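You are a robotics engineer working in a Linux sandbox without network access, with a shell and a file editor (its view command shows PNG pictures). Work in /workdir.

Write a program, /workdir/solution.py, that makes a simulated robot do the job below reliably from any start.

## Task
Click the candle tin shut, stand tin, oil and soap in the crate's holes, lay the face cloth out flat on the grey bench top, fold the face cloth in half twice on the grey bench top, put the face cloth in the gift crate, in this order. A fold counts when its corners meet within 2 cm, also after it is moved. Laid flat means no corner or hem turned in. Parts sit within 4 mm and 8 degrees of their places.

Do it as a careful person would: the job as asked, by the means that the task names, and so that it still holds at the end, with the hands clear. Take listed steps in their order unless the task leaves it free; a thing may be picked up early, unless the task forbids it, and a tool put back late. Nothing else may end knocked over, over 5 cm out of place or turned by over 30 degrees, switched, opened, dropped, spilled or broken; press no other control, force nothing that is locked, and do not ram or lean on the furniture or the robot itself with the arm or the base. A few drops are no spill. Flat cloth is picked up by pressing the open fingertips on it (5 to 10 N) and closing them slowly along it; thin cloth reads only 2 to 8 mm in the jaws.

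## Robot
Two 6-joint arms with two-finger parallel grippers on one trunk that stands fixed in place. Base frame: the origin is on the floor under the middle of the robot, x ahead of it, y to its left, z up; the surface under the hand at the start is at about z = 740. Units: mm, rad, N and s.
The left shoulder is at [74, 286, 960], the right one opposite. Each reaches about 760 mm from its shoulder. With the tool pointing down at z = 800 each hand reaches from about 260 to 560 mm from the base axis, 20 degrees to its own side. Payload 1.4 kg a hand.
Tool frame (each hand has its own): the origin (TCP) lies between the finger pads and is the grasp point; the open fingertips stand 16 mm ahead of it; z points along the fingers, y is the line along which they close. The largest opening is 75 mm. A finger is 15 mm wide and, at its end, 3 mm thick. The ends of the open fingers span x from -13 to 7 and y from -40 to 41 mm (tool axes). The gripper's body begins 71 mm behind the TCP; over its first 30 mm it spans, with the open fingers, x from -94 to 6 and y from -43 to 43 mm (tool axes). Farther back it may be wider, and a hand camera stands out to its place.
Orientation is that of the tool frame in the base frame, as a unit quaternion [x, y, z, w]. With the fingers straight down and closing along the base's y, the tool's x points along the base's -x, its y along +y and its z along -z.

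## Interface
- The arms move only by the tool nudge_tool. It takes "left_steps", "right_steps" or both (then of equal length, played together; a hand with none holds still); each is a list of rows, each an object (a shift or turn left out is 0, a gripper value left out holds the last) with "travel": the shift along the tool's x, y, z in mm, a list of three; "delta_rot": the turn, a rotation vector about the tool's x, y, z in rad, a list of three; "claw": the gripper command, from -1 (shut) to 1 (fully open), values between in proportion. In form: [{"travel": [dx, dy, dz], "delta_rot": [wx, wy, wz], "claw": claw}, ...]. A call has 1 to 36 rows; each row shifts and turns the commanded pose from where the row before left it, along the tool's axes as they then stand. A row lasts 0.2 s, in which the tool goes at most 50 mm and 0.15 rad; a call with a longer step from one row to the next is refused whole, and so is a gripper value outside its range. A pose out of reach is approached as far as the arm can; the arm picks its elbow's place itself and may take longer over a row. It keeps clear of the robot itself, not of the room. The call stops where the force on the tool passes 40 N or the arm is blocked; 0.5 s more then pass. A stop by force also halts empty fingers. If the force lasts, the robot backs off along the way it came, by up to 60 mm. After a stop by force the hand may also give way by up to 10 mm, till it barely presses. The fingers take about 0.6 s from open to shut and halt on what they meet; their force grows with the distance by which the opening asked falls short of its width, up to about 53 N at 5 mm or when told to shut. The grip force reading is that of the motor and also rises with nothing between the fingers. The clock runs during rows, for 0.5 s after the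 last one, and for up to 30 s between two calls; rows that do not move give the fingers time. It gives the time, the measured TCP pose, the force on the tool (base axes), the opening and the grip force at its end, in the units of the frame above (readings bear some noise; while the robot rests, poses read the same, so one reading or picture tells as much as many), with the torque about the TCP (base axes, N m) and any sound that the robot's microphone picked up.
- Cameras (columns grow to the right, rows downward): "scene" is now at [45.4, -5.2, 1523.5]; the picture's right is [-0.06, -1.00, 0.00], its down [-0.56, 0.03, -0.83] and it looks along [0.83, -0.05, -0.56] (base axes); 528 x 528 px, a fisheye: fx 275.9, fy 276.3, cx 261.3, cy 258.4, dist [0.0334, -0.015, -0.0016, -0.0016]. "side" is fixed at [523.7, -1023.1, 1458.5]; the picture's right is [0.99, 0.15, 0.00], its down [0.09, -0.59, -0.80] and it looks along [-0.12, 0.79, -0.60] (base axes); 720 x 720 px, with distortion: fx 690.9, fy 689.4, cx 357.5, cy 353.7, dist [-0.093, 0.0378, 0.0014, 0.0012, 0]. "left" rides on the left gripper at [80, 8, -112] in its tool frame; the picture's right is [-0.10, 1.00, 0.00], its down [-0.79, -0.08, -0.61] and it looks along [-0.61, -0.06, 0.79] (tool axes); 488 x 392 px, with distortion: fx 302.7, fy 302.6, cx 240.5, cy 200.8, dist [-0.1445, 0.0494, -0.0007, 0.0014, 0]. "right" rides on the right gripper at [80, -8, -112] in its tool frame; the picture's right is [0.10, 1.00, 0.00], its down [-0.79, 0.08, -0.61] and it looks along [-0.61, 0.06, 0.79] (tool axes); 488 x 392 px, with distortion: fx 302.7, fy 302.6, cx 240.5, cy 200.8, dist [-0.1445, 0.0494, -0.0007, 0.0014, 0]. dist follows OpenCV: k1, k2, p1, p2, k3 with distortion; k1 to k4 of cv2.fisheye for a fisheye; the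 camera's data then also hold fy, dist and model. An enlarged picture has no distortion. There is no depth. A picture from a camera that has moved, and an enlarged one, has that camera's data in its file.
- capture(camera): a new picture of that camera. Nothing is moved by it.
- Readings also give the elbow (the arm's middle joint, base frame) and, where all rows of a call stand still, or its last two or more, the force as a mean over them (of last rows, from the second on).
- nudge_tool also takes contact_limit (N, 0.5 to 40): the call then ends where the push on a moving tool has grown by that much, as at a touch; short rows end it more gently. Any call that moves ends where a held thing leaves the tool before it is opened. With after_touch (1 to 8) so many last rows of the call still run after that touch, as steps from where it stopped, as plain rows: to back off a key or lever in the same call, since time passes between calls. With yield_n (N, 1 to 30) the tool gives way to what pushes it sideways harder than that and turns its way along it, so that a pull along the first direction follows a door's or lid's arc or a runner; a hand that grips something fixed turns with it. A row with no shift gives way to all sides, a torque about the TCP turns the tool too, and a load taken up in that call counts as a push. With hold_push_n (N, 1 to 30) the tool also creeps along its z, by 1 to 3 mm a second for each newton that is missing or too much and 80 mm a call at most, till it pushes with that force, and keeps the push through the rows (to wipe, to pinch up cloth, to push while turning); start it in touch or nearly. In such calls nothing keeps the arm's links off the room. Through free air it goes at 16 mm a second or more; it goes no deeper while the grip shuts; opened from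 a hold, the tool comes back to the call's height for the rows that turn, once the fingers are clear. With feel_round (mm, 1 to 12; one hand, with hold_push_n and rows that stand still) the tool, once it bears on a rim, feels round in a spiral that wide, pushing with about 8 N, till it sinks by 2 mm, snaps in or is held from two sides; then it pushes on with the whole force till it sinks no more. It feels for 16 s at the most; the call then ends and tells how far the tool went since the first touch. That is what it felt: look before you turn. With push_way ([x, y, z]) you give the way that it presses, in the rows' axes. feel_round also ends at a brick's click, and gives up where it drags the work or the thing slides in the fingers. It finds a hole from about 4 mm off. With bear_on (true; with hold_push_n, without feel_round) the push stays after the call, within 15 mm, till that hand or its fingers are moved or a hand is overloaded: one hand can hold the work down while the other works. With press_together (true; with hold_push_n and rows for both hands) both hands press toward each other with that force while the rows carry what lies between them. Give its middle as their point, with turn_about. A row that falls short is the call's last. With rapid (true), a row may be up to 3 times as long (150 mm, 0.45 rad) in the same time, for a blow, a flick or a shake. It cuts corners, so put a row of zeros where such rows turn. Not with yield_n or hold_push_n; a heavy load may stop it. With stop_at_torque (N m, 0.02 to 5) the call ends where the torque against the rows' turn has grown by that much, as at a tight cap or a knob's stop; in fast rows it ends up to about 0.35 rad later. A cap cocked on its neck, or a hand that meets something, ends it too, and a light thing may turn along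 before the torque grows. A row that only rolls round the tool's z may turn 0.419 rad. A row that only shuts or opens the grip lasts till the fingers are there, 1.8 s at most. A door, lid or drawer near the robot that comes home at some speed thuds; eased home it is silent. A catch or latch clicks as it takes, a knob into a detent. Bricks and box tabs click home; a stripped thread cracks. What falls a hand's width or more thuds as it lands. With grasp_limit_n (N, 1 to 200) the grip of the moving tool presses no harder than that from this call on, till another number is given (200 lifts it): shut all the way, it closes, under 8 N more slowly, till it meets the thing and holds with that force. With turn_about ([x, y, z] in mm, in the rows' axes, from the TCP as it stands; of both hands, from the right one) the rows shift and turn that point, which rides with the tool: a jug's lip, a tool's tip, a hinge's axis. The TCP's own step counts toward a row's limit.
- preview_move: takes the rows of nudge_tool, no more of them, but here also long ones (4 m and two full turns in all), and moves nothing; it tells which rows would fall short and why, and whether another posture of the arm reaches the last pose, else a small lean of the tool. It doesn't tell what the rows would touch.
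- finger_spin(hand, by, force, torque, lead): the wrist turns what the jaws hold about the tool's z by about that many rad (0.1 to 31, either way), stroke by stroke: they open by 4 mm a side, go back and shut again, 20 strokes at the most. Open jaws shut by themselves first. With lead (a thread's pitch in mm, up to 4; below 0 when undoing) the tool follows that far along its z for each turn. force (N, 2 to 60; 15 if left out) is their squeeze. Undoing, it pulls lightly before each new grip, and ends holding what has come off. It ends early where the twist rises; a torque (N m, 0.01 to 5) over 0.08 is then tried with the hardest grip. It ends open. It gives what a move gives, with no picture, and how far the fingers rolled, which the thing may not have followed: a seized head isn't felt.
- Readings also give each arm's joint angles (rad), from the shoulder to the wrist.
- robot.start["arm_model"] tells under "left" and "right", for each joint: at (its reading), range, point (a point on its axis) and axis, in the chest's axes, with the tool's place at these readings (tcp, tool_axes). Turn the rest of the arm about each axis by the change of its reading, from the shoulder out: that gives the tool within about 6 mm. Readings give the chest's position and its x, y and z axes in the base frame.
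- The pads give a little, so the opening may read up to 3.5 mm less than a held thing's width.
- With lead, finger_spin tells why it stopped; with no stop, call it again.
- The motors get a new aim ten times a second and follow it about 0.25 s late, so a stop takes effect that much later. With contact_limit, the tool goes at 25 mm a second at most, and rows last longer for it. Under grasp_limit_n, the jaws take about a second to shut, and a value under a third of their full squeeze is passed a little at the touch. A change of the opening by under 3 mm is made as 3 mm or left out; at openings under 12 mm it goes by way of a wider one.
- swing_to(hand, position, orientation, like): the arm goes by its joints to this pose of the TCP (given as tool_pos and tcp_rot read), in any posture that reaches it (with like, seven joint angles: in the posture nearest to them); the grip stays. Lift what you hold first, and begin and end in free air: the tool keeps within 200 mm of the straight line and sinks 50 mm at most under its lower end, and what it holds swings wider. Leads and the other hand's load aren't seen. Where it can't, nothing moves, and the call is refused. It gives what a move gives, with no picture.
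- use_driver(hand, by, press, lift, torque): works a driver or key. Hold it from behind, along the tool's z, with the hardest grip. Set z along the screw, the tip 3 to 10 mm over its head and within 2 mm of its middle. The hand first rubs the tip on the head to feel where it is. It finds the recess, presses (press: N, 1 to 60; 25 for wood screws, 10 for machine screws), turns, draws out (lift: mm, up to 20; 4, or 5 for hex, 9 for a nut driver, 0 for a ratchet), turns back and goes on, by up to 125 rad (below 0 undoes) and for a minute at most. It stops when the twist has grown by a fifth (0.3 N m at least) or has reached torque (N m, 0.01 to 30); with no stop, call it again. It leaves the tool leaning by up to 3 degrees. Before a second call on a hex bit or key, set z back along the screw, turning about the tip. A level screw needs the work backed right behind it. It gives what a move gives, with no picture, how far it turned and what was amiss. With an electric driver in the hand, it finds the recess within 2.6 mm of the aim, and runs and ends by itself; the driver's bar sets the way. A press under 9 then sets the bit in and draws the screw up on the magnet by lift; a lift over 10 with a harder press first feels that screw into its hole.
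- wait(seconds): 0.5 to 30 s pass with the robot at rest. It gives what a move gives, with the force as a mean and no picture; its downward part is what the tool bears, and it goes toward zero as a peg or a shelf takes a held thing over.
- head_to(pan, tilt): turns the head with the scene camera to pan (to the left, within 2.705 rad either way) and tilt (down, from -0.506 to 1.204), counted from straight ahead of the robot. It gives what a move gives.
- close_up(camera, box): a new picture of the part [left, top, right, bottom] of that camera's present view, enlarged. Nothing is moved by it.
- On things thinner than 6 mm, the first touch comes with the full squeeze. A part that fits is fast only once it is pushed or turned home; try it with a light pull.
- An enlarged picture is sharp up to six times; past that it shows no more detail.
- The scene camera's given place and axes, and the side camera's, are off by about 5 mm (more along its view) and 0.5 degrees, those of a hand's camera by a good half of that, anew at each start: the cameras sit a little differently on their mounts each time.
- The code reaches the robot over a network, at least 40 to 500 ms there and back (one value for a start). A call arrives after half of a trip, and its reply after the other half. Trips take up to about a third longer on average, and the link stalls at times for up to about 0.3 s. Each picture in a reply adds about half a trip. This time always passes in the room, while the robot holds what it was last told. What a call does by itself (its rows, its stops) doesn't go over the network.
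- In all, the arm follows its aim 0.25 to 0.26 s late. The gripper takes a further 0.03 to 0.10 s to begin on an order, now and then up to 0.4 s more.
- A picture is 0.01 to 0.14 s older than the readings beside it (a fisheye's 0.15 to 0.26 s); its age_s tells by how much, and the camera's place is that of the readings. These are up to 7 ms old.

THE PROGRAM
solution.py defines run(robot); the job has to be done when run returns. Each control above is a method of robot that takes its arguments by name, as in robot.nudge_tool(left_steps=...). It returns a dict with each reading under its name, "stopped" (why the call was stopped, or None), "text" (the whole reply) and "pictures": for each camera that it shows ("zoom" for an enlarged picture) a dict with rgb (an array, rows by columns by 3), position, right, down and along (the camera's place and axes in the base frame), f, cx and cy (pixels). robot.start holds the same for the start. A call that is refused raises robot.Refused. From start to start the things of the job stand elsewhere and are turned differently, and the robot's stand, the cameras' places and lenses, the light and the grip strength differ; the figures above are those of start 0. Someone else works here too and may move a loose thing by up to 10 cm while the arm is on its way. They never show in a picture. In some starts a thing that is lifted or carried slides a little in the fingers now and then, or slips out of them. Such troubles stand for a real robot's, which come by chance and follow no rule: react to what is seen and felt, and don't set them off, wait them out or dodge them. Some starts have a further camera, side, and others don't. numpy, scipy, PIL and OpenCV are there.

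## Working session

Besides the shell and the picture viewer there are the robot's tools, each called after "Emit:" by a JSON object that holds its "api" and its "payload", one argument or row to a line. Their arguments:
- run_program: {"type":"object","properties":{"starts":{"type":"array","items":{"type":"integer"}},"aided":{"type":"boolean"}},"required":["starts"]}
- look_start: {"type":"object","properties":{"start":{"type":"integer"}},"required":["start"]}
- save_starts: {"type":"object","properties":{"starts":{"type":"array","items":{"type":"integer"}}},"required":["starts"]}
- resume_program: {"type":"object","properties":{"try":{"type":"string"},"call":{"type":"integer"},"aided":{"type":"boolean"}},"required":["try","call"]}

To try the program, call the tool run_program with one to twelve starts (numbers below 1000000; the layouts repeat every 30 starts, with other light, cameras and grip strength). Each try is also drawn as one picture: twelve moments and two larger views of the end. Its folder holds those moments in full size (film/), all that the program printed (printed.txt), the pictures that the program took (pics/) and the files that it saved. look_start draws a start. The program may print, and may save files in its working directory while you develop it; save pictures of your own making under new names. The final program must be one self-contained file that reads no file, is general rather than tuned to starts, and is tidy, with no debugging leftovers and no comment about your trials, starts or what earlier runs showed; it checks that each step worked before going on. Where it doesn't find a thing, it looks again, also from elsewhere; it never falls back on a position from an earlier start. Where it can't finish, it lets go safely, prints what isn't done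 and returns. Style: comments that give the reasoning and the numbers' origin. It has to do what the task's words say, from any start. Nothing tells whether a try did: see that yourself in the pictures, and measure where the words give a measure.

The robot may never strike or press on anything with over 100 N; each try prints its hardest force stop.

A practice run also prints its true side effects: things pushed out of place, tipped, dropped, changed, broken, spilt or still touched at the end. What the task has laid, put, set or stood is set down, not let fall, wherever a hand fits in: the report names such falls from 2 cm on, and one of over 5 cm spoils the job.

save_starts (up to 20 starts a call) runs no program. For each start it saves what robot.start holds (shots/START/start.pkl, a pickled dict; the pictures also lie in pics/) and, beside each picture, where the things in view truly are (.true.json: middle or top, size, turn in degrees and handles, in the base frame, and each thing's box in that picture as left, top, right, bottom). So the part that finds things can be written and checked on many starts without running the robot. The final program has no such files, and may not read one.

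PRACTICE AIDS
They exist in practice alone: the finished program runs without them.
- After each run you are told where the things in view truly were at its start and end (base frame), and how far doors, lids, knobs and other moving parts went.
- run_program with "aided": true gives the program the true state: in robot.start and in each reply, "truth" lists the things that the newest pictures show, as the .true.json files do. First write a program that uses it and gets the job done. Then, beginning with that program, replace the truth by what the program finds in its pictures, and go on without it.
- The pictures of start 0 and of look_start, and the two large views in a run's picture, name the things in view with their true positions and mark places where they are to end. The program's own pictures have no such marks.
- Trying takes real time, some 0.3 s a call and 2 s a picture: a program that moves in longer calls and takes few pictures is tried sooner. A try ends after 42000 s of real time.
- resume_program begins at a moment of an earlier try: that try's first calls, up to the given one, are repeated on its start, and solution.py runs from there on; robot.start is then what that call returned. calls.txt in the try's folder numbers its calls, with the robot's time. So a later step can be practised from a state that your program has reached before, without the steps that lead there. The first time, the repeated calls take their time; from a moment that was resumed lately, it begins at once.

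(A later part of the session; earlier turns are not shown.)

```bash
cd /workdir && cat src/00*.py 2>/dev/null; cat src/10_geometry.py src/15_things.py
```

```text
from collections import namedtuple
from functools import cached_property
from itertools import permutations, product

import cv2
import numpy as np
from numpy.linalg import inv
from scipy.ndimage import gaussian_filter1d
from scipy.optimize import least_squares
from scipy.spatial.transform import Rotation

# Units are mm, rad and N. Poses are 4 x 4 matrices in the base frame.
TABLE = 740.0                       # the bench top's height, from the task
UP = np.array([0.0, 0.0, 1.0])


class Trouble(Exception):
    """A step that did not work; the caller may look again and retry."""


# ---------------------------------------------------------------- geometry

def turn(axis, angle):
    """Rotation matrices about x (0), y (1) or z (2), for any array of angles."""
    angle = np.asarray(angle, float)
    i, j = (axis + 1) % 3, (axis + 2) % 3
    R = np.zeros(angle.shape + (3, 3))
    R[..., axis, axis] = 1
    R[..., i, i] = R[..., j, j] = np.cos(angle)
    R[..., j, i] = np.sin(angle)
    R[..., i, j] = -np.sin(angle)
    return R


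def pose(p, R=np.eye(3)):
    p = np.asarray(p, float)
    T = np.zeros(np.broadcast_shapes(p.shape[:-1], R.shape[:-2]) + (4, 4))
    T[..., :3, :3], T[..., :3, 3], T[..., 3, 3] = R, p, 1
    return T


def standing(xy, yaw=0.0, z=TABLE):
    """The pose of an upright thing whose foot is at xy."""
    return pose(at_height(xy, z), turn(2, yaw))


def shifted(T, by):
    return pose(T[..., :3, 3] + by, T[..., :3, :3])


def apply(T, points):
    return np.asarray(points, float) @ np.swapaxes(T[..., :3, :3], -1, -2) + (
        T[..., None, :3, 3] if T.ndim > 2 else T[:3, 3])


def rotvec(R):
    return Rotation.from_matrix(R).as_rotvec()


def rotmat(v):
    angle = norm(v)[..., None, None]
    K = np.cross(np.eye(3), unit(v)[..., None, :])
    return np.eye(3) + np.sin(angle) * K + (1 - np.cos(angle)) * K @ K


def wrap(angle, period=2 * np.pi):
    return (angle + period / 2) % period - period / 2


def unit(v):
    return v / (np.linalg.norm(v, axis=-1, keepdims=True) + 1e-12)


def norm(v):
    return np.linalg.norm(v, axis=-1)


def bearing(v):
    return np.arctan2(v[..., 1], v[..., 0])


def heading(angle):
    return np.stack([np.cos(angle), np.sin(angle)], -1)


def cross2(a, b):
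    return a[..., 0] * b[..., 1] - a[..., 1] * b[..., 0]


def at_height(xy, z):
    xy = np.asarray(xy, float)[..., :2]
    return np.concatenate([xy, np.broadcast_to(z, xy.shape[:-1])[..., None]], -1)


def yaw_of(T):
    return bearing(T[..., :2, 0])


def lean_of(T):
    """The angle between a thing's own z and the vertical."""
    return np.arccos(np.clip(T[2, 2], -1, 1))


FINGERS_DOWN = np.diag([-1.0, 1.0, -1.0])


def tool(azimuth, tilt=0.0, lean=0.0):
    """A hand's orientation: fingers down, camera behind and looking towards `azimuth`; then the
    fingertips swung forward by `tilt` (the jaws stay level) and to the left by `lean`."""
    return turn(2, azimuth) @ turn(1, -np.asarray(tilt)) @ turn(0, lean) @ FINGERS_DOWN


def tool_angles(R):
    M = R @ FINGERS_DOWN
    return np.array([np.arctan2(M[1, 0], M[0, 0]), np.arcsin(M[2, 0]), np.arctan2(M[2, 1], M[2, 2])])


# -------------------------------------------------------------- kinematics
# Link sizes and joint ranges are those of robot.start["arm_model"], taken at the posture with the
# upper arm upright and the fingers down. `side` is +1 for the left arm and -1 for the right.
UPPER_ARM = 264.0
FOREARM = np.array([245.0, 0.0, 60.0])
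WRIST_DROP = 74.0                           # from the wrist's pitch axis to its centre
WRIST_TO_TCP = np.array([-44.0, 0.0, -166.3])
# The elbow is straight at 0.24 rad; stopping at 0.42 keeps away from that singularity.
JOINT_RANGE = np.array([[-2.583, 3.019], [-1.536, 2.059], [0.42, 3.054],
                        [-1.536, 1.536], [0.035, 3.107], [-2.059, 2.059]])


def arm_base(side):
    return np.array([60.0, 300.0 * side, 960.0])


def forward(side, q):
    """The poses of shoulder, elbow, forearm's end and TCP at the joint angles q."""
    q = np.moveaxis(np.asarray(q, float), -1, 0)
    base = pose(arm_base(side), turn(2, -side * q[0]))
    shoulder = base @ pose([20, 0, 0], turn(1, q[1]))
    elbow = shoulder @ pose([0, 0, UPPER_ARM], turn(1, q[2] - np.pi / 2))
    wrist = elbow @ pose(FOREARM, turn(1, q[3] - np.pi / 2))
    flange = wrist @ pose([0, 0, -WRIST_DROP], turn(0, side * (q[4] - np.pi / 2)) @ turn(2, side * q[5]))
    return shoulder, elbow, wrist, flange @ pose(WRIST_TO_TCP, FINGERS_DOWN)


def inverse(side, T):
    """Joint angles for TCP poses, elbow up. Out of reach, the elbow's angle leaves its range."""
    R = T[..., :3, :3] @ FINGERS_DOWN
    centre = T[..., :3, 3] - R @ WRIST_TO_TCP - arm_base(side)
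    swing = bearing(centre)
    M = turn(2, -swing) @ R
    pitch = np.arctan2(M[..., 0, 2], M[..., 2, 2])
    out = norm(centre[..., :2]) - 20 + WRIST_DROP * np.sin(pitch)
    up = centre[..., 2] + WRIST_DROP * np.cos(pitch)
    a, b, wanted = UPPER_ARM, norm(FOREARM), np.hypot(out, up)
    d = np.clip(wanted, 20, a + b - 1e-6)
    q1 = np.pi / 2 - np.arctan2(up, out) - np.arccos((a * a + d * d - b * b) / (2 * a * d))
    q2 = np.pi + np.arctan2(FOREARM[2], FOREARM[0]) - np.arccos((a * a + b * b - d * d) / (2 * a * b))
    return np.stack([-side * swing, q1, q2 - np.maximum(wanted - d, 0) / 100, pitch - q1 - q2 + np.pi,
                     np.pi / 2 + side * np.arcsin(np.clip(-M[..., 1, 2], -1, 1)),
                     side * np.arctan2(M[..., 1, 0], M[..., 1, 1])], -1)


# ------------------------------------------------------------------ shapes
# The gripper in its tool frame: the task's figures, with the finger's taper read off a side view.
# A finger's front edge is at x = 6; by height z, where its back edge lies and how thick it is.
FINGER_Z = np.array([-66.0, -56.0, -44.0, -32.0, -10.0, 16.0])
FINGER_BACK = np.array([-94.0, -94.0, -62.0, -48.0, -28.0, -6.0])
FINGER_THICK = np.array([25.0, 25.0, 21.0, 16.0, 7.0, 3.0])
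FINGERTIP = 16.0
WIDE_OPEN = 75.0


def hand_spheres(side, opening):
    """Spheres (x, y, z, radius) that cover the hand, in the tool frame."""
    rows = []
    for z in (14.5, 7, -2, -12, -22, -33, -45, -56):
        back, thick = np.interp(z, FINGER_Z, FINGER_BACK), np.interp(z, FINGER_Z, FINGER_THICK)
        r = thick / 2
        for x in np.linspace(6 - r, back + r, max(2, int((6 - back) / max(thick, 7)) + 1)):
            rows += [(x, s * (opening / 2 + r), z, r) for s in (-1, 1)]
    rows += [(x, y, -77, 14) for x in (-6, -31, -56, -82) for y in (-31, -10, 10, 31)]
    rows += [(-44, 0, z, 31) for z in (-105, -135, -165)] + [(-80, 0, -98, 18)]
    rows += [(x, 6 * side, -119, 8) for x in (0, 20, 40, 60)] + [(84, 8 * side, -118, 19)]
    return np.array(rows)


def hand_hulls(opening):
    """The corners of convex pieces that cover the hand, in the tool frame."""
    hulls = [[(x, y, z) for x in (6, -94) for y in (-45, 45) for z in (-68, -101)]]
    for side in (-1, 1):
        slices = [[(x, side * (opening / 2 + y), z) for x in (6, back) for y in (0, thick)]
                  for z, back, thick in zip(FINGER_Z, FINGER_BACK, FINGER_THICK)]
        hulls += [a + b for a, b in zip(slices, slices[1:])]
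    return np.array(hulls, float)


def moved_spheres(T, spheres):
    centres = apply(T, spheres[:, :3])
    return np.concatenate([centres, np.broadcast_to(spheres[:, 3:], centres.shape[:-1] + (1,))], -1)


def link_spheres(side, T):
    """Spheres that cover the upper arm (the first four), the forearm and the wrist's motors."""
    shoulder, elbow, wrist, _ = forward(side, inverse(side, T))
    upper = np.array([(0, 0, z, 40) for z in (60, 130, 200, 264)], float)
    fore = np.array([(x, 0, 55, 42) for x in (30, 85, 140, 195, 245)], float)
    motors = np.array([(20, 0, -30, 42), (60, 0, -74, 38), (80, 0, -74, 36)], float)
    return np.concatenate([moved_spheres(shoulder, upper), moved_spheres(elbow, fore),
                           moved_spheres(wrist, motors)], -2)


def solid(T, x=(0, 0), y=(0, 0), z=(0, 0), radius=0.0):
    """An upright box with rounded sides, given by its extents in the frame T; with extents of
    zero in x and y it is a cylinder."""
    centre = apply(T, [np.mean(x), np.mean(y), 0])
    return np.array([centre[0], centre[1], yaw_of(T), (x[1] - x[0]) / 2, (y[1] - y[0]) / 2, radius,
                     centre[2] + z[0], centre[2] + z[1]])


def distance(points, solids):
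    """From each point to the nearest of the solids; below zero inside one."""
    nearest = np.full(points.shape[:-1], 1e4)
    for x, y, yaw, half_x, half_y, radius, low, high in solids:
        dx, dy, c, s = points[..., 0] - x, points[..., 1] - y, np.cos(yaw), np.sin(yaw)
        a, b = abs(c * dx + s * dy) - half_x, abs(c * dy - s * dx) - half_y
        a = np.hypot(np.maximum(a, 0), np.maximum(b, 0)) + np.minimum(np.maximum(a, b), 0) - radius
        b = np.maximum(low - points[..., 2], points[..., 2] - high)
        nearest = np.minimum(nearest, np.hypot(np.maximum(a, 0), np.maximum(b, 0))
                             + np.minimum(np.maximum(a, b), 0))
    return nearest


def gap(spheres, solids):
    return (distance(spheres[..., :3], solids) - spheres[..., 3]).min(-1)


def gap_between(a, b):
    """The least gap between two sets of spheres."""
    d2 = (a[..., :, None, :3] - b[..., None, :, :3]) ** 2
    return (np.sqrt(d2.sum(-1)) - a[..., :, None, 3] - b[..., None, :, 3]).min((-1, -2))


# The robot's own shoulder plate and mast, measured in its head camera's picture.
OWN_BODY = [solid(np.eye(4), (-65, 162), (-402, 402), (850, 895)),
            solid(pose([-30, 0, 0]), z=(895, 1500), radius=30)]


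# ------------------------------------------------------------------ things

def ring(radius, z, at=(0, 0), n=48):
    return at_height(at + radius * heading(np.arange(n) * 2 * np.pi / n), z)


def rectangle(half_x, half_y, z, at=(0, 0)):
    return at_height(at + np.array([(-1, -1), (1, -1), (1, 1), (-1, 1)]) * (half_x, half_y), z)


def rounded_cube(size, r):
    grid = np.stack(np.meshgrid(*[(0, 0.4, 1)] * 3), -1).reshape(-1, 3)[1:]
    corner = size / 2 - r + r * unit(grid)
    return np.vstack([corner * (a, b, c) for a in (-1, 1) for b in (-1, 1) for c in (-1, 1)]) + UP * size / 2


def along_loop(corners, spacing):
    """Evenly spaced points on a closed polygon, and its direction at each."""
    sides = np.roll(corners, -1, 0) - corners
    ends = np.cumsum(norm(sides))
    n = max(int(ends[-1] / spacing), 8)
    at = (np.arange(n) + 0.5) * ends[-1] / n
    i = np.searchsorted(ends, at)
    return corners[i] + sides[i] - unit(sides[i]) * (ends[i] - at)[:, None], unit(sides[i])


class Thing:
    """A rigid thing; its frame is at the middle of its foot. `hulls` are its convex pieces, which
    make its outline in a picture, and `lines` the closed edges that may show within that outline."""

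    def __init__(self, name, colour, hulls, lines=(), square=False):
        self.name, self.colour, self.hulls, self.lines, self.square = name, colour, hulls, lines, square
        corners = np.vstack(hulls)
        self.radius, self.height = corners[:, 0].max(), corners[:, 2].max()
        self.middle = UP * self.height / 2

    def bodies(self, T):
        return [apply(T, hull) for hull in self.hulls]

    def solids(self, T):
        r = self.radius
        if self.square:
            return [solid(T, (-r, r), (-r, r), (0, self.height))]
        if lean_of(T) > 0.6:
            return [solid(standing(T[:2, 3], bearing(T[:2, 2]), T[2, 3]), (0, self.height), (-r, r), (-r, r))]
        return [solid(T, z=(0, self.height), radius=r)]

    def spheres(self):
        reach = self.radius * (1.3 if self.square else 1.0) - 3
        centres = np.vstack([ring(reach, z, n=12) for z in (3, self.height / 2, self.height - 3)])
        return np.c_[centres, np.full(len(centres), 3.0)]


class Crate(Thing):
    """The crate's x points from the cloth's bay to the block with the holes."""
    X, Y, RIM, WALL, FLOOR = 142.0, 102.0, 40.0, 6.0, 5.0
    BLOCK_X, BLOCK_TOP = 60.0, 22.0

    def __init__(self):
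        x, y, w, top = self.X, self.Y, self.WALL, self.BLOCK_TOP
        block = rectangle((x - w - self.BLOCK_X) / 2, y - w, top, ((x - w + self.BLOCK_X) / 2, 0))
        lines = [rectangle(x, y, self.RIM), rectangle(x - w, y - w, self.RIM), block,
                 ring(27.75, top, HOLES["tin"]), ring(14.75, top, HOLES["oil"]),
                 rectangle(17.8, 17.8, top, HOLES["soap"])]
        super().__init__("crate", "wood", [np.vstack([rectangle(x, y, 0), lines[0]])], lines)

    def solids(self, T):
        x, y, w, high = self.X, self.Y, self.WALL, (0, self.RIM)
        return [solid(T, (-x, x), (-y, y), (0, self.FLOOR)),
                solid(T, (self.BLOCK_X, x), (-y, y), (0, self.BLOCK_TOP)),
                solid(T, (-x, w - x), (-y, y), high), solid(T, (x - w, x), (-y, y), high),
                solid(T, (-x, x), (-y, w - y), high), solid(T, (-x, x), (y - w, y), high)]


# All sizes, and the holes' places in the crate's frame, were measured in enlarged pictures.
# The holes leave 0.75 mm all round each thing.
HOLES = {"tin": np.array([98.0, 60.0]), "oil": np.array([98.0, -7.0]), "soap": np.array([98.0, -66.0])}
CRATE = Crate()
BAY = np.array([(CRATE.BLOCK_X - CRATE.X + CRATE.WALL) / 2, 0.0, CRATE.FLOOR])
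LID_SEAT = 40.0                     # the height of the lid's rim on the shut tin
TIN_BODY = np.vstack([ring(26.1, 0), ring(26.85, 0.8), ring(26.85, 40.3)])
LID_SKIN = np.vstack([ring(27.7, 0), ring(27.7, 12.1), ring(26.8, 13.0)])
LID = Thing("lid", "copper", [LID_SKIN])
OPEN_TIN = Thing("open tin", "copper", [TIN_BODY, np.vstack([ring(25, 40), ring(25, 50)])], [ring(25, 50)])
TIN = Thing("tin", "copper", [TIN_BODY, LID_SKIN + UP * LID_SEAT])
OIL = Thing("oil", "blue", [np.vstack([ring(12.9, 0), ring(13.9, 1), ring(13.9, 51.5), ring(11.4, 56.5)]),
                            np.vstack([ring(9.8, 62), ring(9.8, 75.2), ring(9, 76)])])
SOAP = Thing("soap", "green", [rounded_cube(34, 2.1)], square=True)
BENCH = np.array([265.0, 540.0])    # half its depth and length; its frame's x points to the wall
BENCH_TOP = Thing("bench", "grey", [rectangle(*BENCH, 0)])
```

```bash
cd /workdir && cat src/30_robot.py
```

```text
# --------------------------------------------------------------- the robot
ROW_TRAVEL, ROW_TURN, CALL_ROWS = 44.0, 0.135, 36       # a little under a row's limits
CLEARANCE = 22.0                                        # kept from everything on the way


def slight(x):
    """The pose made of a small shift x[:3] and turn x[3:]."""
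    return pose(x[..., :3], rotmat(x[..., 3:]))


def slightness(T):
    return np.concatenate([T[..., :3, 3], rotvec(T[..., :3, :3])], -1)


def between(A, B, n):
    """n poses in a straight line from A (left out) to B."""
    s = np.arange(1, n + 1)[:, None] / n
    return pose(A[:3, 3] + s * (B - A)[:3, 3], A[:3, :3] @ rotmat(s * rotvec(A[:3, :3].T @ B[:3, :3])))


def rows_needed(A, B, step):
    return np.maximum(norm((B - A)[..., :3, 3]) / step,
                      norm(rotvec(np.swapaxes(A[..., :3, :3], -1, -2) @ B[..., :3, :3])) / ROW_TURN)


def claw_for(opening):
    return float(np.clip(2 * opening / WIDE_OPEN - 1, -1, 1))


class Arm:
    """What an arm's motors read and where it truly is. The two differ by `errors`: an offset of
    each joint (6), a shift of the arm's foot (3) and a shift and turn of its camera (6)."""

    def __init__(self, name, side, start):
        self.name, self.side, self.errors = name, side, np.zeros(15)
        self.note(start)
        self.given_mount = inv(self.read) @ camera_pose(start["pictures"][name])
        self.held, self.grip = None, None       # a thing in the fingers, and its pose in the tool frame

    def note(self, reply):
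        self.read = pose(reply[self.name + "_tool_pos"], Rotation.from_quat(reply[self.name + "_tcp_rot"]).as_matrix())
        self.opening, self.force = reply[self.name + "_grip_width"], np.array(reply[self.name + "_force"])

    def true(self, read, errors):
        return shifted(forward(self.side, inverse(self.side, read) + errors[:6])[-1], errors[6:9])

    def joints(self, T):
        """The readings at which the TCP is truly at T."""
        return inverse(self.side, shifted(T, -self.errors[6:9])) - self.errors[:6]

    def at_joints(self, q):
        return shifted(forward(self.side, q + self.errors[:6])[-1], self.errors[6:9])

    @property
    def T(self):
        return self.true(self.read, self.errors)

    @property
    def mount(self):
        return self.given_mount @ slight(self.errors[9:])

    @property
    def rest(self):
        """Beside the robot, where the arm hides nothing from the head camera."""
        way = 1.4 * self.side
        return pose(arm_base(self.side) + at_height(200 * heading(way), 40), tool(way, 0.1))

    def slack(self, T):
        """How far (rad) the joints stay from their stops at T; below zero it is out of reach."""
        q = self.joints(T)
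        return np.minimum(q - JOINT_RANGE[:, 0], JOINT_RANGE[:, 1] - q).min(-1)

    def hand(self, opening=None):
        """Spheres that cover the hand and what it holds, in the tool frame."""
        spheres = hand_spheres(self.side, self.opening if opening is None else opening)
        return np.vstack([spheres, moved_spheres(self.grip, self.held.spheres())]) if self.held else spheres

    def links(self, T):
        return link_spheres(self.side, shifted(T, -self.errors[6:9])) + np.r_[self.errors[6:9], 0]

    def body(self, T, opening=None):
        return np.concatenate([self.links(T), moved_spheres(T, self.hand(opening))], -2)


class Rig:
    """The robot, and what it knows of the room: the bench, and the places of the things on it."""

    def __init__(self, robot):
        self.robot = robot
        self.arms = [Arm("left", 1, robot.start), Arm("right", -1, robot.start)]
        self.head_error, self.head_picture = np.zeros(6), None
        self.bench, self.places, self.cloth = None, {}, []
        self.time, self.truth, self.start = 0.0, robot.start.get("truth"), robot.start  #D
        DEBUG["rig"] = self  #D

    def other(self, arm):
        return self.arms[arm is self.arms[0]]

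    def note(self, reply):
        for arm in self.arms:
            arm.note(reply)
        self.time, self.reply, self.truth = reply["time_s"], reply, reply.get("truth")  #D
        return reply

    # Pictures

    def picture(self, camera, box=None):
        if box is None:
            reply = self.robot.capture(camera=camera)
        else:
            reply = self.robot.close_up(camera=camera, box=[float(b) for b in box])
        self.truth = reply.get("truth")  #D
        return reply["pictures"][camera if box is None else "zoom"]

    def head_view(self, picture):
        return View(picture, camera_pose(picture) @ slight(self.head_error), self.bench)

    def overview(self):
        self.head_picture = self.picture("scene")
        return self.head_view(self.head_picture)

    def close_view(self, point, half):
        """The head camera's enlarged picture of `half` mm all round a point."""
        return self.head_view(self.picture("scene", self.head_view(self.head_picture).box(point, half)))

    def hand_view(self, arm, box=None):
        picture = self.picture(arm.name, box)
        arm.read = camera_pose(picture) @ inv(arm.given_mount)
        return View(picture, arm.T @ arm.mount, self.bench, [apply(arm.T, h) for h in hand_hulls(arm.opening)])

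    # Room

    def furniture(self):
        x, y = BENCH
        return [solid(self.bench, (-x, x), (-y, y), (-60, 0)), self.wall()]

    def wall(self):
        """It stands right behind the bench."""
        return solid(self.bench, (BENCH[0], 900), (-2000, 2000), (-700, 900))

    def things(self, but=()):
        return [s for thing, T in self.places.items() if thing not in but for s in thing.solids(T)]

    def room(self, arm, T, opening=None, beside=None, solids=None):
        """The least gap that an arm, with its TCP at T, keeps from the room (or the given solids),
        the robot's body and the other arm (whose TCP is at `beside`)."""
        body, other = arm.body(T, opening), self.other(arm)
        solids = self.furniture() + self.things() + self.cloth if solids is None else solids
        gaps = [gap(body, solids), gap(body[..., 4:, :], OWN_BODY),
                gap_between(coarse_body(arm, T), coarse_body(other, other.T if beside is None else beside)) - 15,
                gap_between(body[..., :3, :], body[..., 12:, :])]
        return np.min(gaps, 0)

    # Motion

    def play(self, tracks, claws=None, **options):
        """Takes each hand through its true poses, one a row. Tells whether the robot stopped early."""
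        steps = {}
        for arm, track in tracks.items():
            aims = np.concatenate([arm.read[None], forward(arm.side, arm.joints(np.asarray(track)))[-1]])
            moves = inv(aims[:-1]) @ aims[1:]
            steps[arm.name + "_steps"] = rows = [
                {"travel": m[:3, 3].tolist(), "delta_rot": rotvec(m[:3, :3]).tolist()} for m in moves]
            for row, claw in zip(rows, [] if claws is None else claws):
                if claw is not None:
                    row["claw"] = float(claw)
        for first in range(0, len(rows), CALL_ROWS):
            reply = self.note(self.robot.nudge_tool(
                **{key: value[first:first + CALL_ROWS] for key, value in steps.items()}, **options))
            short = [key for key in reply if "out of reach" in key]
            if reply["stopped"] or short:
                log("   stop:", reply["stopped"], short)  #D
                return True
        return False

    def move(self, goals, step=ROW_TRAVEL, opening=None, rest=0, **options):
        """Takes each hand in straight lines through its goal or list of goals, `step` mm a row,
        and lets it rest for so many rows. Tells whether the robot stopped early."""
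        ways = {arm: np.concatenate([arm.T[None], np.reshape(goal, (-1, 4, 4))]) for arm, goal in goals.items()}
        counts = np.ceil(np.max([rows_needed(w[:-1], w[1:], step) for w in ways.values()], 0) + 1e-6).astype(int)
        tracks = {arm: np.concatenate([between(A, B, n) for A, B, n in zip(w, w[1:], counts)] + [w[-1:]] * rest)
                  for arm, w in ways.items()}
        return self.play(tracks, [None if opening is None else claw_for(opening)], **options)

    def still(self, arms, claws, **options):
        """Rows that only work the fingers, or push."""
        rows = [{} if claw is None else {"claw": float(claw)} for claw in claws]
        return self.note(self.robot.nudge_tool(**{arm.name + "_steps": rows for arm in arms}, **options))

    def route(self, arm, goal, opening, beside=None):
        """Joint angles that lead to a goal, clear of everything; the shortest of straight, raised
        and random ways. Near its ends a way may be as tight as they are."""
        ends = np.array([arm.T, goal])
        low, high = JOINT_RANGE.T
        q0, q1 = arm.joints(ends)
        rng = np.random.default_rng(0)

        def raised(T, up):
            return np.clip(arm.joints(shifted(T, UP * up)), low + 0.05, high - 0.05)

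        ways = [[q0, raised(ends[0], a), raised(ends[1], b), q1] for a in (0, 40, 90, 150) for b in (0, 40, 90, 150)]
        for _ in range(150):
            a, b = raised(ends[0], rng.uniform(0, 90)), raised(ends[1], rng.uniform(0, 90))
            via = a + (b - a) * rng.uniform(0.2, 0.8) + rng.normal(0, 0.3, 6) - (0, 0.3, 0, 0, 0, 0)
            ways.append([q0, a, np.clip(via, low + 0.05, high - 0.05), b, q1])
        tight = np.minimum(self.room(arm, ends, opening, beside), CLEARANCE) - 2
        for way in sorted(ways, key=lambda w: norm(np.diff(w, axis=0) * (3, 3, 2, 1, 1, 1)).sum()):
            fine = np.vstack([np.linspace(a, b, int(abs(b - a).max() / 0.02) + 2) for a, b in zip(way, way[1:])])
            T = arm.at_joints(fine[::2])
            wanted = (tight[:, None] + 0.3 * norm(T[:, :3, 3] - ends[:, None, :3, 3])).min(0)
            if (self.room(arm, T, opening, beside) >= np.minimum(wanted, CLEARANCE)).all():
                return fine
        raise Trouble(f"no clear way for the {arm.name} arm")

    def timed(self, arm, q, rows=0, step=ROW_TRAVEL):
        """One pose a row along joint angles, over at least so many rows."""
        T = arm.at_joints(q)
        gone = np.r_[0, np.cumsum(rows_needed(T[:-1], T[1:], step) + 1e-9)]
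        at = np.linspace(0, gone[-1], max(rows, int(gone[-1]) + 1) + 1)[1:]
        return arm.at_joints(np.stack([np.interp(at, gone, column) for column in q.T], -1))

    def travel(self, goals, opening=None, step=ROW_TRAVEL):
        """Takes hands to their goals through free air: together where they keep apart, else in turn."""
        goals = {arm: T for arm, T in goals.items() if rows_needed(arm.T, T, step) > 0.3 or opening is not None}
        width = {arm: max(arm.opening, opening or 0) for arm in goals}
        if len(goals) == 2:
            ways = {arm: self.route(arm, T, width[arm], self.other(arm).rest) for arm, T in goals.items()}
            rows = max(len(self.timed(arm, q, 0, step)) for arm, q in ways.items())
            batches = [{arm: self.timed(arm, q, rows, step) for arm, q in ways.items()}]
            apart = gap_between(*[coarse_body(arm, track) for arm, track in batches[0].items()])
            if apart.min() < min(CLEARANCE + 15, apart[0] - 2, apart[-1] - 2):
                self.travel({self.arms[0]: self.arms[0].rest}, None, step)
                for arm in self.arms[::-1]:
                    self.travel({arm: goals[arm]}, opening, step)
                return
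        else:
            batches = [{arm: self.timed(arm, self.route(arm, T, width[arm]), 0, step)} for arm, T in goals.items()]
        for tracks in batches:
            if self.play(tracks, [None if opening is None else claw_for(opening)]):
                raise Trouble("an arm was stopped on its way")

    def park(self, *arms):
        self.travel({arm: arm.rest for arm in arms or self.arms})


def coarse_body(arm, T):
    """A few large spheres round an arm, for the gap between the two arms."""
    hand = np.array([(-4, 0, -5, 22 + arm.opening / 2), (-18, 0, -55, 38 + arm.opening / 3),
                     (-66, 0, -60, 38 + arm.opening / 3), (-44, 0, -125, 42), (30, 6 * arm.side, -119, 22),
                     (80, 8 * arm.side, -118, 24)])
    return np.concatenate([arm.links(T), moved_spheres(T, hand)], -2)
```

```bash
cd /workdir && cat src/20_camera.py src/40_survey.py
```

```text
# ----------------------------------------------------------------- cameras
# Hue range (degrees) and least strength of each colour, in log-chroma about the bench's grey:
# that takes out the cameras' casts and the shading.
COLOURS = {"pink": (-25, 12, 0.2), "copper": (14, 44, 0.3), "wood": (30, 56, 0.25),
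           "dark copper": (14, 31, 0.4), "green": (58, 125, 0.16), "blue": (-165, -110, 0.3)}


def camera_pose(picture):
    return pose(picture["position"], np.array([picture["right"], picture["down"], picture["along"]], float).T)


def depth_in(mask):
    """Each pixel's distance from the outside of a mask."""
    return cv2.distanceTransform(mask.astype(np.uint8), cv2.DIST_L2, 5)


def grown(mask, pixels):
    return depth_in(~mask) <= pixels


def blobs(mask):
    """The connected parts of a mask as (area, centre, label), largest first, and the labels' image."""
    n, labels, stats, centres = cv2.connectedComponentsWithStats(mask.astype(np.uint8))
    return sorted([(stats[i, 4], centres[i], i) for i in range(1, n)], key=lambda b: -b[0]), labels


def painted(outlines, shape):
    mask = np.zeros(shape, np.uint8)
    for corners in outlines:
        hull = cv2.convexHull(np.clip(corners, -2e4, 2e4).astype(np.float32))
        cv2.fillConvexPoly(mask, np.round(hull * 8).astype(np.int32), 1, shift=3)
    return mask > 0


class View:
    """A picture with the true pose T of its camera, whose axes are right, down and along.
    `screens` are convex bodies, each given by its corners, that hide what lies behind them."""

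    def __init__(self, picture, T, bench=None, screens=()):
        self.rgb = np.asarray(picture["rgb"], np.float32)
        self.shape, self.size = self.rgb.shape[:2], np.array(self.rgb.shape[1::-1])
        self.focal = np.array([picture["f"], picture.get("fy", picture["f"])], float)
        self.centre = np.array([picture["cx"], picture["cy"]]) - 0.5       # from a pixel's corner to its middle
        self.fisheye = picture.get("model") == "fisheye"
        k = np.asarray(picture.get("dist", np.zeros(5)), float)
        self.radial = np.r_[k[[3, 2, 1, 0]] if self.fisheye else k[[4, 1, 0]], 1]
        self.tangential = np.zeros(2) if self.fisheye else k[[3, 2]]
        self.T, self.bench, self.screens = T, bench, list(screens)

    @property
    def eye(self):
        return self.T[:3, 3]

    def distort(self, xy):
        r2 = np.minimum((xy ** 2).sum(-1, keepdims=True), 2.5)      # the polynomial holds only so far out
        return xy * (np.polyval(self.radial, r2) + 2 * (xy @ self.tangential)[..., None]) + self.tangential * r2

    def pixels(self, points):
        local = (np.asarray(points, float) - self.eye) @ self.T[:3, :3]
        if self.fisheye:
            xy = unit(local[..., :2]) * np.arctan2(norm(local[..., :2]), local[..., 2])[..., None]
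        else:
            xy = local[..., :2] / np.maximum(local[..., 2:], 1.0)
        return self.distort(xy) * self.focal + self.centre

    def rays(self, pixels):
        seen = (np.asarray(pixels, float) - self.centre) / self.focal
        xy = seen.copy()
        for _ in range(8):
            xy += seen - self.distort(xy)
        local = at_height(unit(xy) * np.sin(norm(xy))[..., None], np.cos(norm(xy))) if self.fisheye \
            else unit(at_height(xy, 1.0))
        return local @ self.T[:3, :3].T

    def on_level(self, pixels, z):
        rays = self.rays(pixels)
        return self.eye + rays * (z - self.eye[2]) / np.minimum(rays[..., 2:], -1e-2)

    def scale(self, point):
        """Pixels per mm at a point."""
        return min(norm(self.pixels(point + self.T[:3, 0]) - self.pixels(point)), self.focal[0] / 50)

    def box(self, point, half):
        """The part of the picture, of the picture's own shape, with `half` mm to both sides of a point."""
        reach = min(half * self.scale(point) / self.size[0], 0.49) * self.size
        centre = np.clip(self.pixels(point), reach + 1, self.size - reach - 1)
        return np.r_[centre - reach, centre + reach]

    def within(self, pixels, margin=3):
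        return ((pixels >= margin) & (pixels <= self.size - 1 - margin)).all(-1)

    def sample(self, image, pixels):
        grid = pixels.reshape(-1, pixels.shape[-2], 2).astype(np.float32)
        values = cv2.remap(np.asarray(image, np.float32), grid[..., 0], grid[..., 1], cv2.INTER_LINEAR,
                           borderMode=cv2.BORDER_REPLICATE)
        return values.reshape(pixels.shape[:-1] + image.shape[2:])

    def silhouette(self, bodies):
        return painted([self.pixels(corners) for corners in bodies], self.shape)

    def over_bench(self, margin):
        """The mask of the pixels that look at the bench top, widened by `margin` mm."""
        if self.bench is None:
            return np.ones(self.shape, bool)
        n = self.size // 4
        grid = np.stack(np.meshgrid(np.arange(n[0]), np.arange(n[1])), -1) * 4 + 1.5
        beyond = (abs(apply(inv(self.bench), self.on_level(grid, TABLE))[..., :2]) - BENCH).max(-1)
        return cv2.resize(beyond.astype(np.float32), tuple(self.size)) < margin

    @cached_property
    def screened(self):
        return grown(self.silhouette(self.screens), 4)

    @cached_property
    def tones(self):
        """Hue, strength of colour and lightness, each against the bench's grey."""
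        smooth = cv2.GaussianBlur(self.rgb, (0, 0), 0.8)
        r, g, b = np.moveaxis(np.log(smooth + 8), -1, 0)
        chroma, light = np.dstack([r - (g + b) / 2, 0.866 * (g - b)]), smooth.mean(2)
        dull = (norm(chroma) < 0.25) & (light > 50) & (light < 175)
        top = dull & self.over_bench(-10) & ~self.screened
        dull = top if top.sum() > 1500 else dull
        if dull.any():
            chroma, light = chroma - np.median(chroma[dull], 0), light / np.median(light[dull])
        return np.degrees(bearing(chroma)), norm(chroma), light

    def mask(self, colour):
        hue, strength, light = self.tones
        if colour == "grey":
            found = (strength < 0.15) & (light > 0.6) & (light < 1.4)
        elif colour == "cream":
            found = (strength < 0.45) & (light > 1.5) & (hue > 20) & (hue < 130)
        else:
            low, high, least = COLOURS[colour]
            found = (hue > low) & (hue < high) & (strength > least)
        return found & ~self.screened

    def hidden(self, points, solids):
        """Which points lie outside the picture, behind a screen or behind one of the solids."""
        pixels = self.pixels(points)
        steps = np.r_[2:100:3, 100:260:10][:, None, None]       # a crate's wall is 6 mm thick
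        sight = points + np.minimum(steps, norm(self.eye - points)[:, None]) * unit(self.eye - points)
        return (~self.within(pixels) | (self.sample(self.screened, pixels) > 0)
                | (distance(sight, solids).min(0) < -0.3))


# ------------------------------------------------- finding things in a view

def slide(view, evidence, bodies, reach):
    """Slides the silhouette of `bodies` by up to `reach` pixels to where the evidence (+1 for the
    thing's colour, -1 for bare bench) fills it and ends round it. Gives the shift and the score."""
    outlines = [np.clip(view.pixels(corners), -400, 900) for corners in bodies]
    low, high = np.vstack(outlines).min(0), np.vstack(outlines).max(0)
    rim, reach = max(2, int(0.1 * (high - low).min())), int(reach) + 1
    low, high = low.astype(int) - rim - 1, high.astype(int) + rim + 2
    inside = painted([o - low for o in outlines], tuple((high - low)[::-1]))
    template = np.float32((1.5 * inside - 0.5 * grown(inside, rim)) / max(inside.sum(), 1))
    window = cv2.warpAffine(evidence.astype(np.float32), np.c_[np.eye(2), reach - low],
                            tuple(high - low + 2 * reach))
    _, score, _, at = cv2.minMaxLoc(cv2.matchTemplate(window, template, cv2.TM_CCORR))
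    return np.array(at, float) - reach, score


def slide_onto(view, evidence, thing, T, reach):
    """The pose, level with T and within about `reach` mm of it, that suits the evidence best."""
    score = 0.0
    for share in (1.0, 0.25):       # twice, since the silhouette changes with the place
        middle = apply(T, thing.middle)
        shift, score = slide(view, evidence, thing.bodies(T), min(share * reach * view.scale(middle), 150))
        T = shifted(T, view.on_level(view.pixels(middle) + shift, middle[2]) - middle)
    return T, score


def edges_of(view, thing, T):
    """Points on a thing's edges in its own frame, their directions, and which are on its outline.
    The outline runs so that the thing lies to its right in the picture."""
    spacing = max(1.2, 5 / view.scale(T[:3, 3]), thing.radius / 25)
    hulls = []
    for hull in thing.hulls:
        pixels = view.pixels(apply(T, hull)) if not view.fisheye else apply(inv(view.T) @ T, hull)
        if view.fisheye:
            pixels = 300 * pixels[:, :2] / pixels[:, 2:]
        hulls.append(hull[cv2.convexHull(pixels.astype(np.float32), returnPoints=False)[:, 0]])
    outlines = [cv2.convexHull(view.pixels(apply(T, hull)).astype(np.float32)) for hull in hulls]
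    pieces = []
    for k, corners in enumerate(hulls + list(thing.lines)):
        points, ways = along_loop(corners, spacing)
        keep = np.ones(len(points), bool)
        if k < len(hulls):
            for other in outlines[:k] + outlines[k + 1:]:
                keep &= [cv2.pointPolygonTest(other, tuple(map(float, p)), False) < 0
                         for p in view.pixels(apply(T, points))]
        pieces.append((points[keep], ways[keep], np.full(keep.sum(), k < len(hulls))))
    return [np.concatenate(column) for column in zip(*pieces)]


def edge_offsets(view, evidence, pixels, normals, outer, window):
    """How far along each normal the nearest strong edge lies, and how clear it is: where the
    evidence drops, or, without it, where the picture changes. On an outline the change of colour
    counts for more than that of lightness, which shadows and the bench's edge have too."""
    image = view.rgb if evidence is None else 60 * evidence
    steps = np.arange(-3 * window - 2, 3 * window + 2.1, 0.5)
    sideways = normals[:, ::-1] * (1, -1)
    profiles = np.mean([view.sample(image, (pixels + s * sideways)[:, None] + steps[:, None] * normals[:, None])
                        for s in (-1.5, -0.5, 0.5, 1.5)], 0)
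    slope = gaussian_filter1d(profiles, 1.5, axis=1, order=1)
    if evidence is None:
        strength = norm(slope - 0.75 * outer[:, None, None] * slope.mean(-1, keepdims=True)) / np.sqrt(3)
    else:
        strength = np.maximum(-slope, 0)
    weights = strength ** 3 * np.exp(-0.5 * (steps / window) ** 2) + 1e-9
    total = weights.sum(1)
    return weights @ steps / total, total / (total + 30)        # half weight at about 2 levels a step


# A pose, the share of the visible edge points that agree with it, and its covariance.
Fit = namedtuple("Fit", "T share covariance")


def fit_edges(view, thing, T, spread, solids=(), evidence=None, window=4.0):
    """Refines a pose until the thing's edges lie on those of the picture. `spread` tells how far
    it may shift along (mm) and turn about (rad) its own axes. The wide first rounds follow the
    outline in `evidence`."""
    spread = np.maximum(np.asarray(spread, float), 1e-5)
    centre = pose(thing.middle)

    def moved(x):
        return T @ centre @ pose(x[..., :3], rotmat(x[..., 3:])) @ inv(centre)

    x = np.zeros(6)
    windows = [w for w in (20, 13, 8, 5, 4, 3, 2.5, 2, 1.5, 1.5, 1.2, 1, 1, 1) if w <= window]
    for w in windows:
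        now, rough = moved(x), evidence is not None and w > 2.5
        points, ways, outer = edges_of(view, thing, now)
        own = thing.solids(now) if thing is CRATE else []
        keep = ~view.hidden(apply(now, points), list(solids) + own) & (outer | (not rough))
        if keep.sum() < 10:
            return Fit(now, 0.0, np.diag(spread ** 2))
        points, ways, outer = points[keep], ways[keep], outer[keep]
        pixels = view.pixels(apply(now, points))
        normals = unit(view.pixels(apply(now, points + 0.1 * ways)) - pixels)[:, ::-1] * (1, -1)
        offsets, clear = edge_offsets(view, evidence if rough else None, pixels, normals, outer, w)
        nudged = view.pixels(apply(moved(x + np.diag(spread) * 1e-3), points))
        J = ((nudged - pixels) * normals).sum(-1).T * 1e3
        step = np.zeros(6)
        for _ in range(5):
            # Neighbouring points err alike, so each counts as if it were off by the window's width.
            weights = clear / (1 + ((offsets - J @ step) / (0.5 * w)) ** 2) / w ** 2
            doubt = inv((J.T * weights) @ J + np.eye(6))
            step = doubt @ ((J.T * weights) @ offsets - x / spread)
        x += step * spread
        share = np.mean(clear * (abs(offsets - J @ step) < 0.7))
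    show(view, apply(moved(x), points), thing.name, share)  #D
    return Fit(moved(x), share, doubt * spread * spread[:, None])


def plan_view(view, image, centre, half, cell, z=TABLE):
    """An image as seen from straight above: rows run along x, columns along y."""
    steps = np.arange(-half, half + cell / 2, cell)
    grid = at_height(np.stack(np.meshgrid(steps, steps, indexing="ij"), -1) + centre[:2], z)
    pixels = view.pixels(grid)
    values = view.sample(image, pixels)
    return (values.T * view.within(pixels, 0).T).T, grid


def best_rectangle(scores, grid, half):
    """The pose of the rectangle with these half sizes that holds the most of a plan view's scores."""
    cell, middle = norm(grid[0, 1] - grid[0, 0]), (len(grid) - 1) / 2
    size = tuple(int(2 * h / cell) // 2 * 2 + 1 for h in half[::-1])
    tries = []
    for yaw in np.radians(np.arange(-90, 90, 2.0)):
        R = turn(2, yaw)[:2, :2]
        back = np.c_[R.T, middle - R.T @ (middle, middle)]
        turned = cv2.warpAffine(scores.astype(np.float32), back, scores.shape,
                                flags=cv2.WARP_INVERSE_MAP | cv2.INTER_LINEAR)
        _, score, _, at = cv2.minMaxLoc(cv2.blur(turned, size, borderType=cv2.BORDER_CONSTANT))
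        tries.append((score, yaw, grid.mean((0, 1))[:2] + R @ (np.array(at[::-1]) - middle) * cell))
    score, yaw, xy = max(tries, key=lambda t: t[0])
    return standing(xy, yaw), score


# ------------------------------------------------- the room and calibration
HEAD_PAN, HEAD_TILT = -0.15, 1.0    # the fisheye then takes in all that the arms can reach
FINGER_APEX = np.array([[5.0, -39.0, 15.5], [5.0, 39.0, 15.5]])     # of the open hand, as its camera sees it
# How far off things may be, from the task's figures: joints (the wrist's most), an arm's foot,
# a hand camera's mount, the head camera's mount.
ARM_SPREAD = np.r_[np.radians([1, 1, 1, 3, 3, 3]), 7, 7, 7, 3, 3, 3, np.radians([0.3, 0.3, 0.3])]
HEAD_SPREAD = np.r_[7, 7, 10, np.radians([0.6, 0.6, 0.6])]
ARM_PLAY = np.r_[0.7, 0.7, 0.7, np.radians([0.12, 0.12, 0.12])]     # what no constant error explains
LEVEL = np.array([15, 15, 0, 0, 0, 0.1])        # how a thing that stands on the bench may be off
ANYHOW = np.array([25, 25, 25, 0.08, 0.08, 0.1])


def find_bench(view):
    """The rectangle of the bench's size that holds the most of the grey found ahead of the robot."""
    ahead = np.array([450.0, 0.0])
    strength, grid = plan_view(view, view.tones[1], ahead, 900, 8.0)
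    light = plan_view(view, view.tones[2], ahead, 900, 8.0)[0] + 1e-3
    light /= np.median(light[(norm(grid[..., :2] - ahead) < 220) & (strength < 0.15)])
    grey = np.exp(-0.5 * (np.log(light) / 0.25) ** 2 - 0.5 * (strength / 0.12) ** 2)
    T, _ = best_rectangle(grey - 0.3 * (light > 1.5), grid, BENCH)
    return fit_edges(view, BENCH_TOP, T, LEVEL, OWN_BODY, window=3).T


def wood_evidence(view, margin):
    return 1.0 * (view.mask("wood") & view.over_bench(margin)) - view.mask("grey")


def find_crate(rig, spread=LEVEL):
    """The crate's pose by the head camera. Of its two ways round, the holes fit only one."""
    view = rig.overview()
    scores, grid = plan_view(view, wood_evidence(view, 25), rig.bench[:3, 3], 600, 6.0, TABLE + 25)
    T, score = best_rectangle(scores, grid, (CRATE.X, CRATE.Y))
    view = rig.close_view(T[:3, 3], 210)
    fits = [fit_edges(view, CRATE, T @ pose(0 * UP, turn(2, way)), spread, rig.things(but=[CRATE]),
                      wood_evidence(view, 40), 8) for way in (0, np.pi)]
    fit = max(fits, key=lambda fit: fit.share)
    if score < 0.3 or fit.share < 0.5:
        raise Trouble("the crate is not to be seen")
    return fit, view


def fingertip_rays(view, arm):
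    """The directions, in the camera's frame, of the dark fingers' ends; zero where one isn't clear."""
    light = cv2.GaussianBlur(view.rgb.mean(2), (0, 0), 0.6)
    rays = np.zeros((2, 3))
    for k, guess in enumerate(view.pixels(apply(arm.T, FINGER_APEX))):
        grid = guess + np.stack(np.meshgrid(np.arange(-20, 20, 0.25), np.arange(-18, 34, 0.25)), -1)
        patch = view.sample(light, grid)
        dark, behind = np.percentile(patch[-40:], 8), np.percentile(patch[:24], 10)
        found, labels = blobs(patch < dark + 0.5 * (min(behind, 3 * dark) - dark))
        rows, columns = np.nonzero(labels == found[0][2]) if found else (np.zeros(1), None)
        if behind > dark + 25 and rows.min() > 8 and rows.max() == len(patch) - 1:
            top = rows <= rows.min() + 4
            if np.ptp(columns[top]) < 32:
                rays[k] = view.rays(grid[rows.min(), int(columns[top].mean())]) @ view.T[:3, :3]
    return rays


def viewpoints(rig, arm, count):
    """Hand poses, as unlike each other as may be, from which the crate shows above the fingers."""
    rng, crate, n = np.random.default_rng(1), rig.places[CRATE], 6000
    base = arm_base(arm.side)
    way = np.clip(bearing(crate[:3, 3] - base), -0.9, 0.9) + rng.uniform(-0.9, 0.9, n)
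    tcp = at_height(base[:2] + rng.uniform(220, 600, (n, 1)) * heading(way), TABLE + rng.uniform(135, 380, n))
    T = pose(tcp, tool(bearing(crate[:3, 3] - tcp) + rng.uniform(-0.6, 0.6, n),
                       rng.uniform(-0.2, 0.8, n), rng.uniform(-0.4, 0.4, n)))
    corners = apply(inv(T @ arm.mount) @ crate, CRATE.hulls[0])
    across, down = corners[..., 0] / corners[..., 2], corners[..., 1] / corners[..., 2]
    shown = ((abs(across) < 0.75) & (down > -0.62) & (down < -0.12)).mean(1)
    T = T[(arm.slack(T) > 0.15) & (shown >= 0.75)]
    T = T[rig.room(arm, T) > 45]
    # Seen from low down, the crate's edges run together: keep the steeper half of the views.
    steep = unit((T @ arm.mount)[:, :3, 3] - crate[:3, 3])[:, 2]
    T = T[np.argsort(-steep)[:len(T) // 2]]
    if len(T) < count:
        return []
    q, chosen = arm.joints(T) * (1.5, 1, 1, 1, 1, 1), [0]
    while len(chosen) < count:
        chosen.append(np.argmax(norm(q[:, None] - q[chosen]).min(1)))
    return sorted(T[chosen], key=lambda A: -arm.side * bearing(A[:3, 3] - base))


def sight_of(view, fit, play):
    """The crate's middle in the camera's frame, and the matrix that weighs a miss of it. To the
    fit's doubt (widened, as its points err alike) comes the play of the camera's own pose."""
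    seen = inv(view.T) @ fit.T @ pose(CRATE.middle)
    shakes = slightness(inv(seen) @ slight(np.diag(play)) @ seen)
    return seen, np.linalg.cholesky(inv(20 * fit.covariance + shakes.T @ shakes)).T


def adjust(rig, head_sight, sights):
    """Finds the errors of both arms and of the head camera with which all sights of the crate
    agree. A hand's sight also holds the TCP as read and the fingertips' rays."""
    def misses(camera, seen, weight, crate):
        return (weight @ slightness(inv(camera @ seen) @ crate @ pose(CRATE.middle))[..., None]).ravel()

    def residuals(x):
        crate = rig.places[CRATE] @ slight(np.r_[x[:2], 0, 0, 0, x[2] / 100])
        out = [misses(camera_pose(rig.head_picture) @ slight(x[3:9] * HEAD_SPREAD), *head_sight, crate)]
        for arm, errors in zip(rig.arms, x[9:].reshape(2, -1) * ARM_SPREAD):
            if sights[arm]:
                reads, rays, seen, weights = map(np.array, zip(*sights[arm]))
                mount = arm.given_mount @ slight(errors[9:])
                out.append(misses(arm.true(reads, errors) @ mount, seen, weights, crate))
                out.append(((unit(apply(inv(mount), FINGER_APEX)) - rays) / 0.004)[norm(rays) > 0].ravel())
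        out = np.concatenate(out)
        return np.r_[out / (1 + (out / 4) ** 2) ** 0.25, x[3:]]       # a false sight counts for less

    x = np.r_[0, 0, 0, rig.head_error / HEAD_SPREAD, np.ravel([arm.errors / ARM_SPREAD for arm in rig.arms])]
    result = least_squares(residuals, x, method="lm", ftol=1e-5)
    x = result.x
    log("adjust: cost", result.cost, "of", len(result.fun))  #D
    DEBUG["fun"] = result.fun  #D
    rig.places[CRATE] = rig.places[CRATE] @ slight(np.r_[x[:2], 0, 0, 0, x[2] / 100])
    rig.head_error = x[3:9] * HEAD_SPREAD
    for arm, errors in zip(rig.arms, x[9:].reshape(2, -1) * ARM_SPREAD):
        arm.errors = errors
    return 2 * result.cost / len(result.fun)


def turned_onto_crate(view, T, reach):
    """The crate's pose as an uncalibrated camera sees it. Most of what is off is the wrist's
    angle, so the shift in the picture is put down to a turn about the camera."""
    middle = apply(T, CRATE.middle)
    shift, _ = slide(view, wood_evidence(view, 80), CRATE.bodies(T), reach)
    swing = rotmat(np.cross(unit(middle - view.eye), view.rays(view.pixels(middle) + shift)))
    return pose(view.eye + swing @ (T[:3, 3] - view.eye), swing @ T[:3, :3])


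def calibrate(rig):
    """The hands are truly some mm and degrees from where they read, so each looks at the crate
    from several poses, as the head camera does, and the errors are worked out from that."""
    fit, view = find_crate(rig, ANYHOW)
    head_sight, sights = sight_of(view, fit, ARM_PLAY / 5), {arm: [] for arm in rig.arms}
    rig.places[CRATE] = standing(fit.T[:2, 3], yaw_of(fit.T))
    misfit = adjust(rig, head_sight, sights)
    for arm in rig.arms:
        for goal in viewpoints(rig, arm, 5):
            rig.travel({arm: goal}, WIDE_OPEN)
            view = rig.hand_view(arm)
            rays = fingertip_rays(view, arm)
            T = turned_onto_crate(view, rig.places[CRATE], 25 if sights[arm] else 70)
            view = rig.hand_view(arm, view.box(apply(T, CRATE.middle), 210))
            fit = fit_edges(view, CRATE, T, ANYHOW, rig.things(but=[CRATE]), wood_evidence(view, 80), 13)
            log("sight", arm.name, fmt(arm.T), "crate", fmt(fit.T), fit.share, norm(rays))  #D
            if fit.share > 0.55:
                sights[arm].append((arm.read, rays) + sight_of(view, fit, ARM_PLAY))
                misfit = adjust(rig, head_sight, sights)
        rig.park(arm)
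    DEBUG["sights"] = (head_sight, [sights[a] for a in rig.arms], rig.head_picture, [a.given_mount for a in rig.arms])  #D
    if misfit > 3 or min(map(len, sights.values())) < 3:
        raise Trouble("the hands' sights of the crate do not agree")


def survey(rig):
    for arm in rig.arms:
        T = arm.rest
        rig.note(rig.robot.swing_to(hand=arm.name, position=T[:3, 3].tolist(),
                                    orientation=Rotation.from_matrix(T[:3, :3]).as_quat().tolist(),
                                    like=np.insert(arm.joints(T), 2, 0.0).tolist()))
    rig.note(rig.robot.head_to(pan=HEAD_PAN, tilt=HEAD_TILT))
    rig.note(rig.robot.wait(seconds=0.5))       # the fisheye's picture is up to 0.26 s old
    rig.bench = find_bench(rig.overview())
    calibrate(rig)
    rig.bench = find_bench(rig.overview())


# ------------------------------------------------- finding the small things

def evidence_for(rig, view, thing):
    """+1 where a pixel has the thing's colour, -1 on the bare bench, 0 where it tells nothing."""
    found = view.mask(thing.colour)
    if thing.colour == "copper":        # the crate's wood and the floor are of much the same colour
        crate = grown(view.silhouette(CRATE.bodies(rig.places[CRATE])), 2)
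        found = np.where(crate, view.mask("dark copper"), found & view.over_bench(0))
    if thing in (OPEN_TIN, TIN, OIL):   # wax and labels
        found = found | (view.mask("cream") & grown(found, 25 * view.focal[0] / (view.eye[2] - TABLE))
                         & view.over_bench(0))
    return 1.0 * (found & view.over_bench(60)) - view.mask("grey")
```

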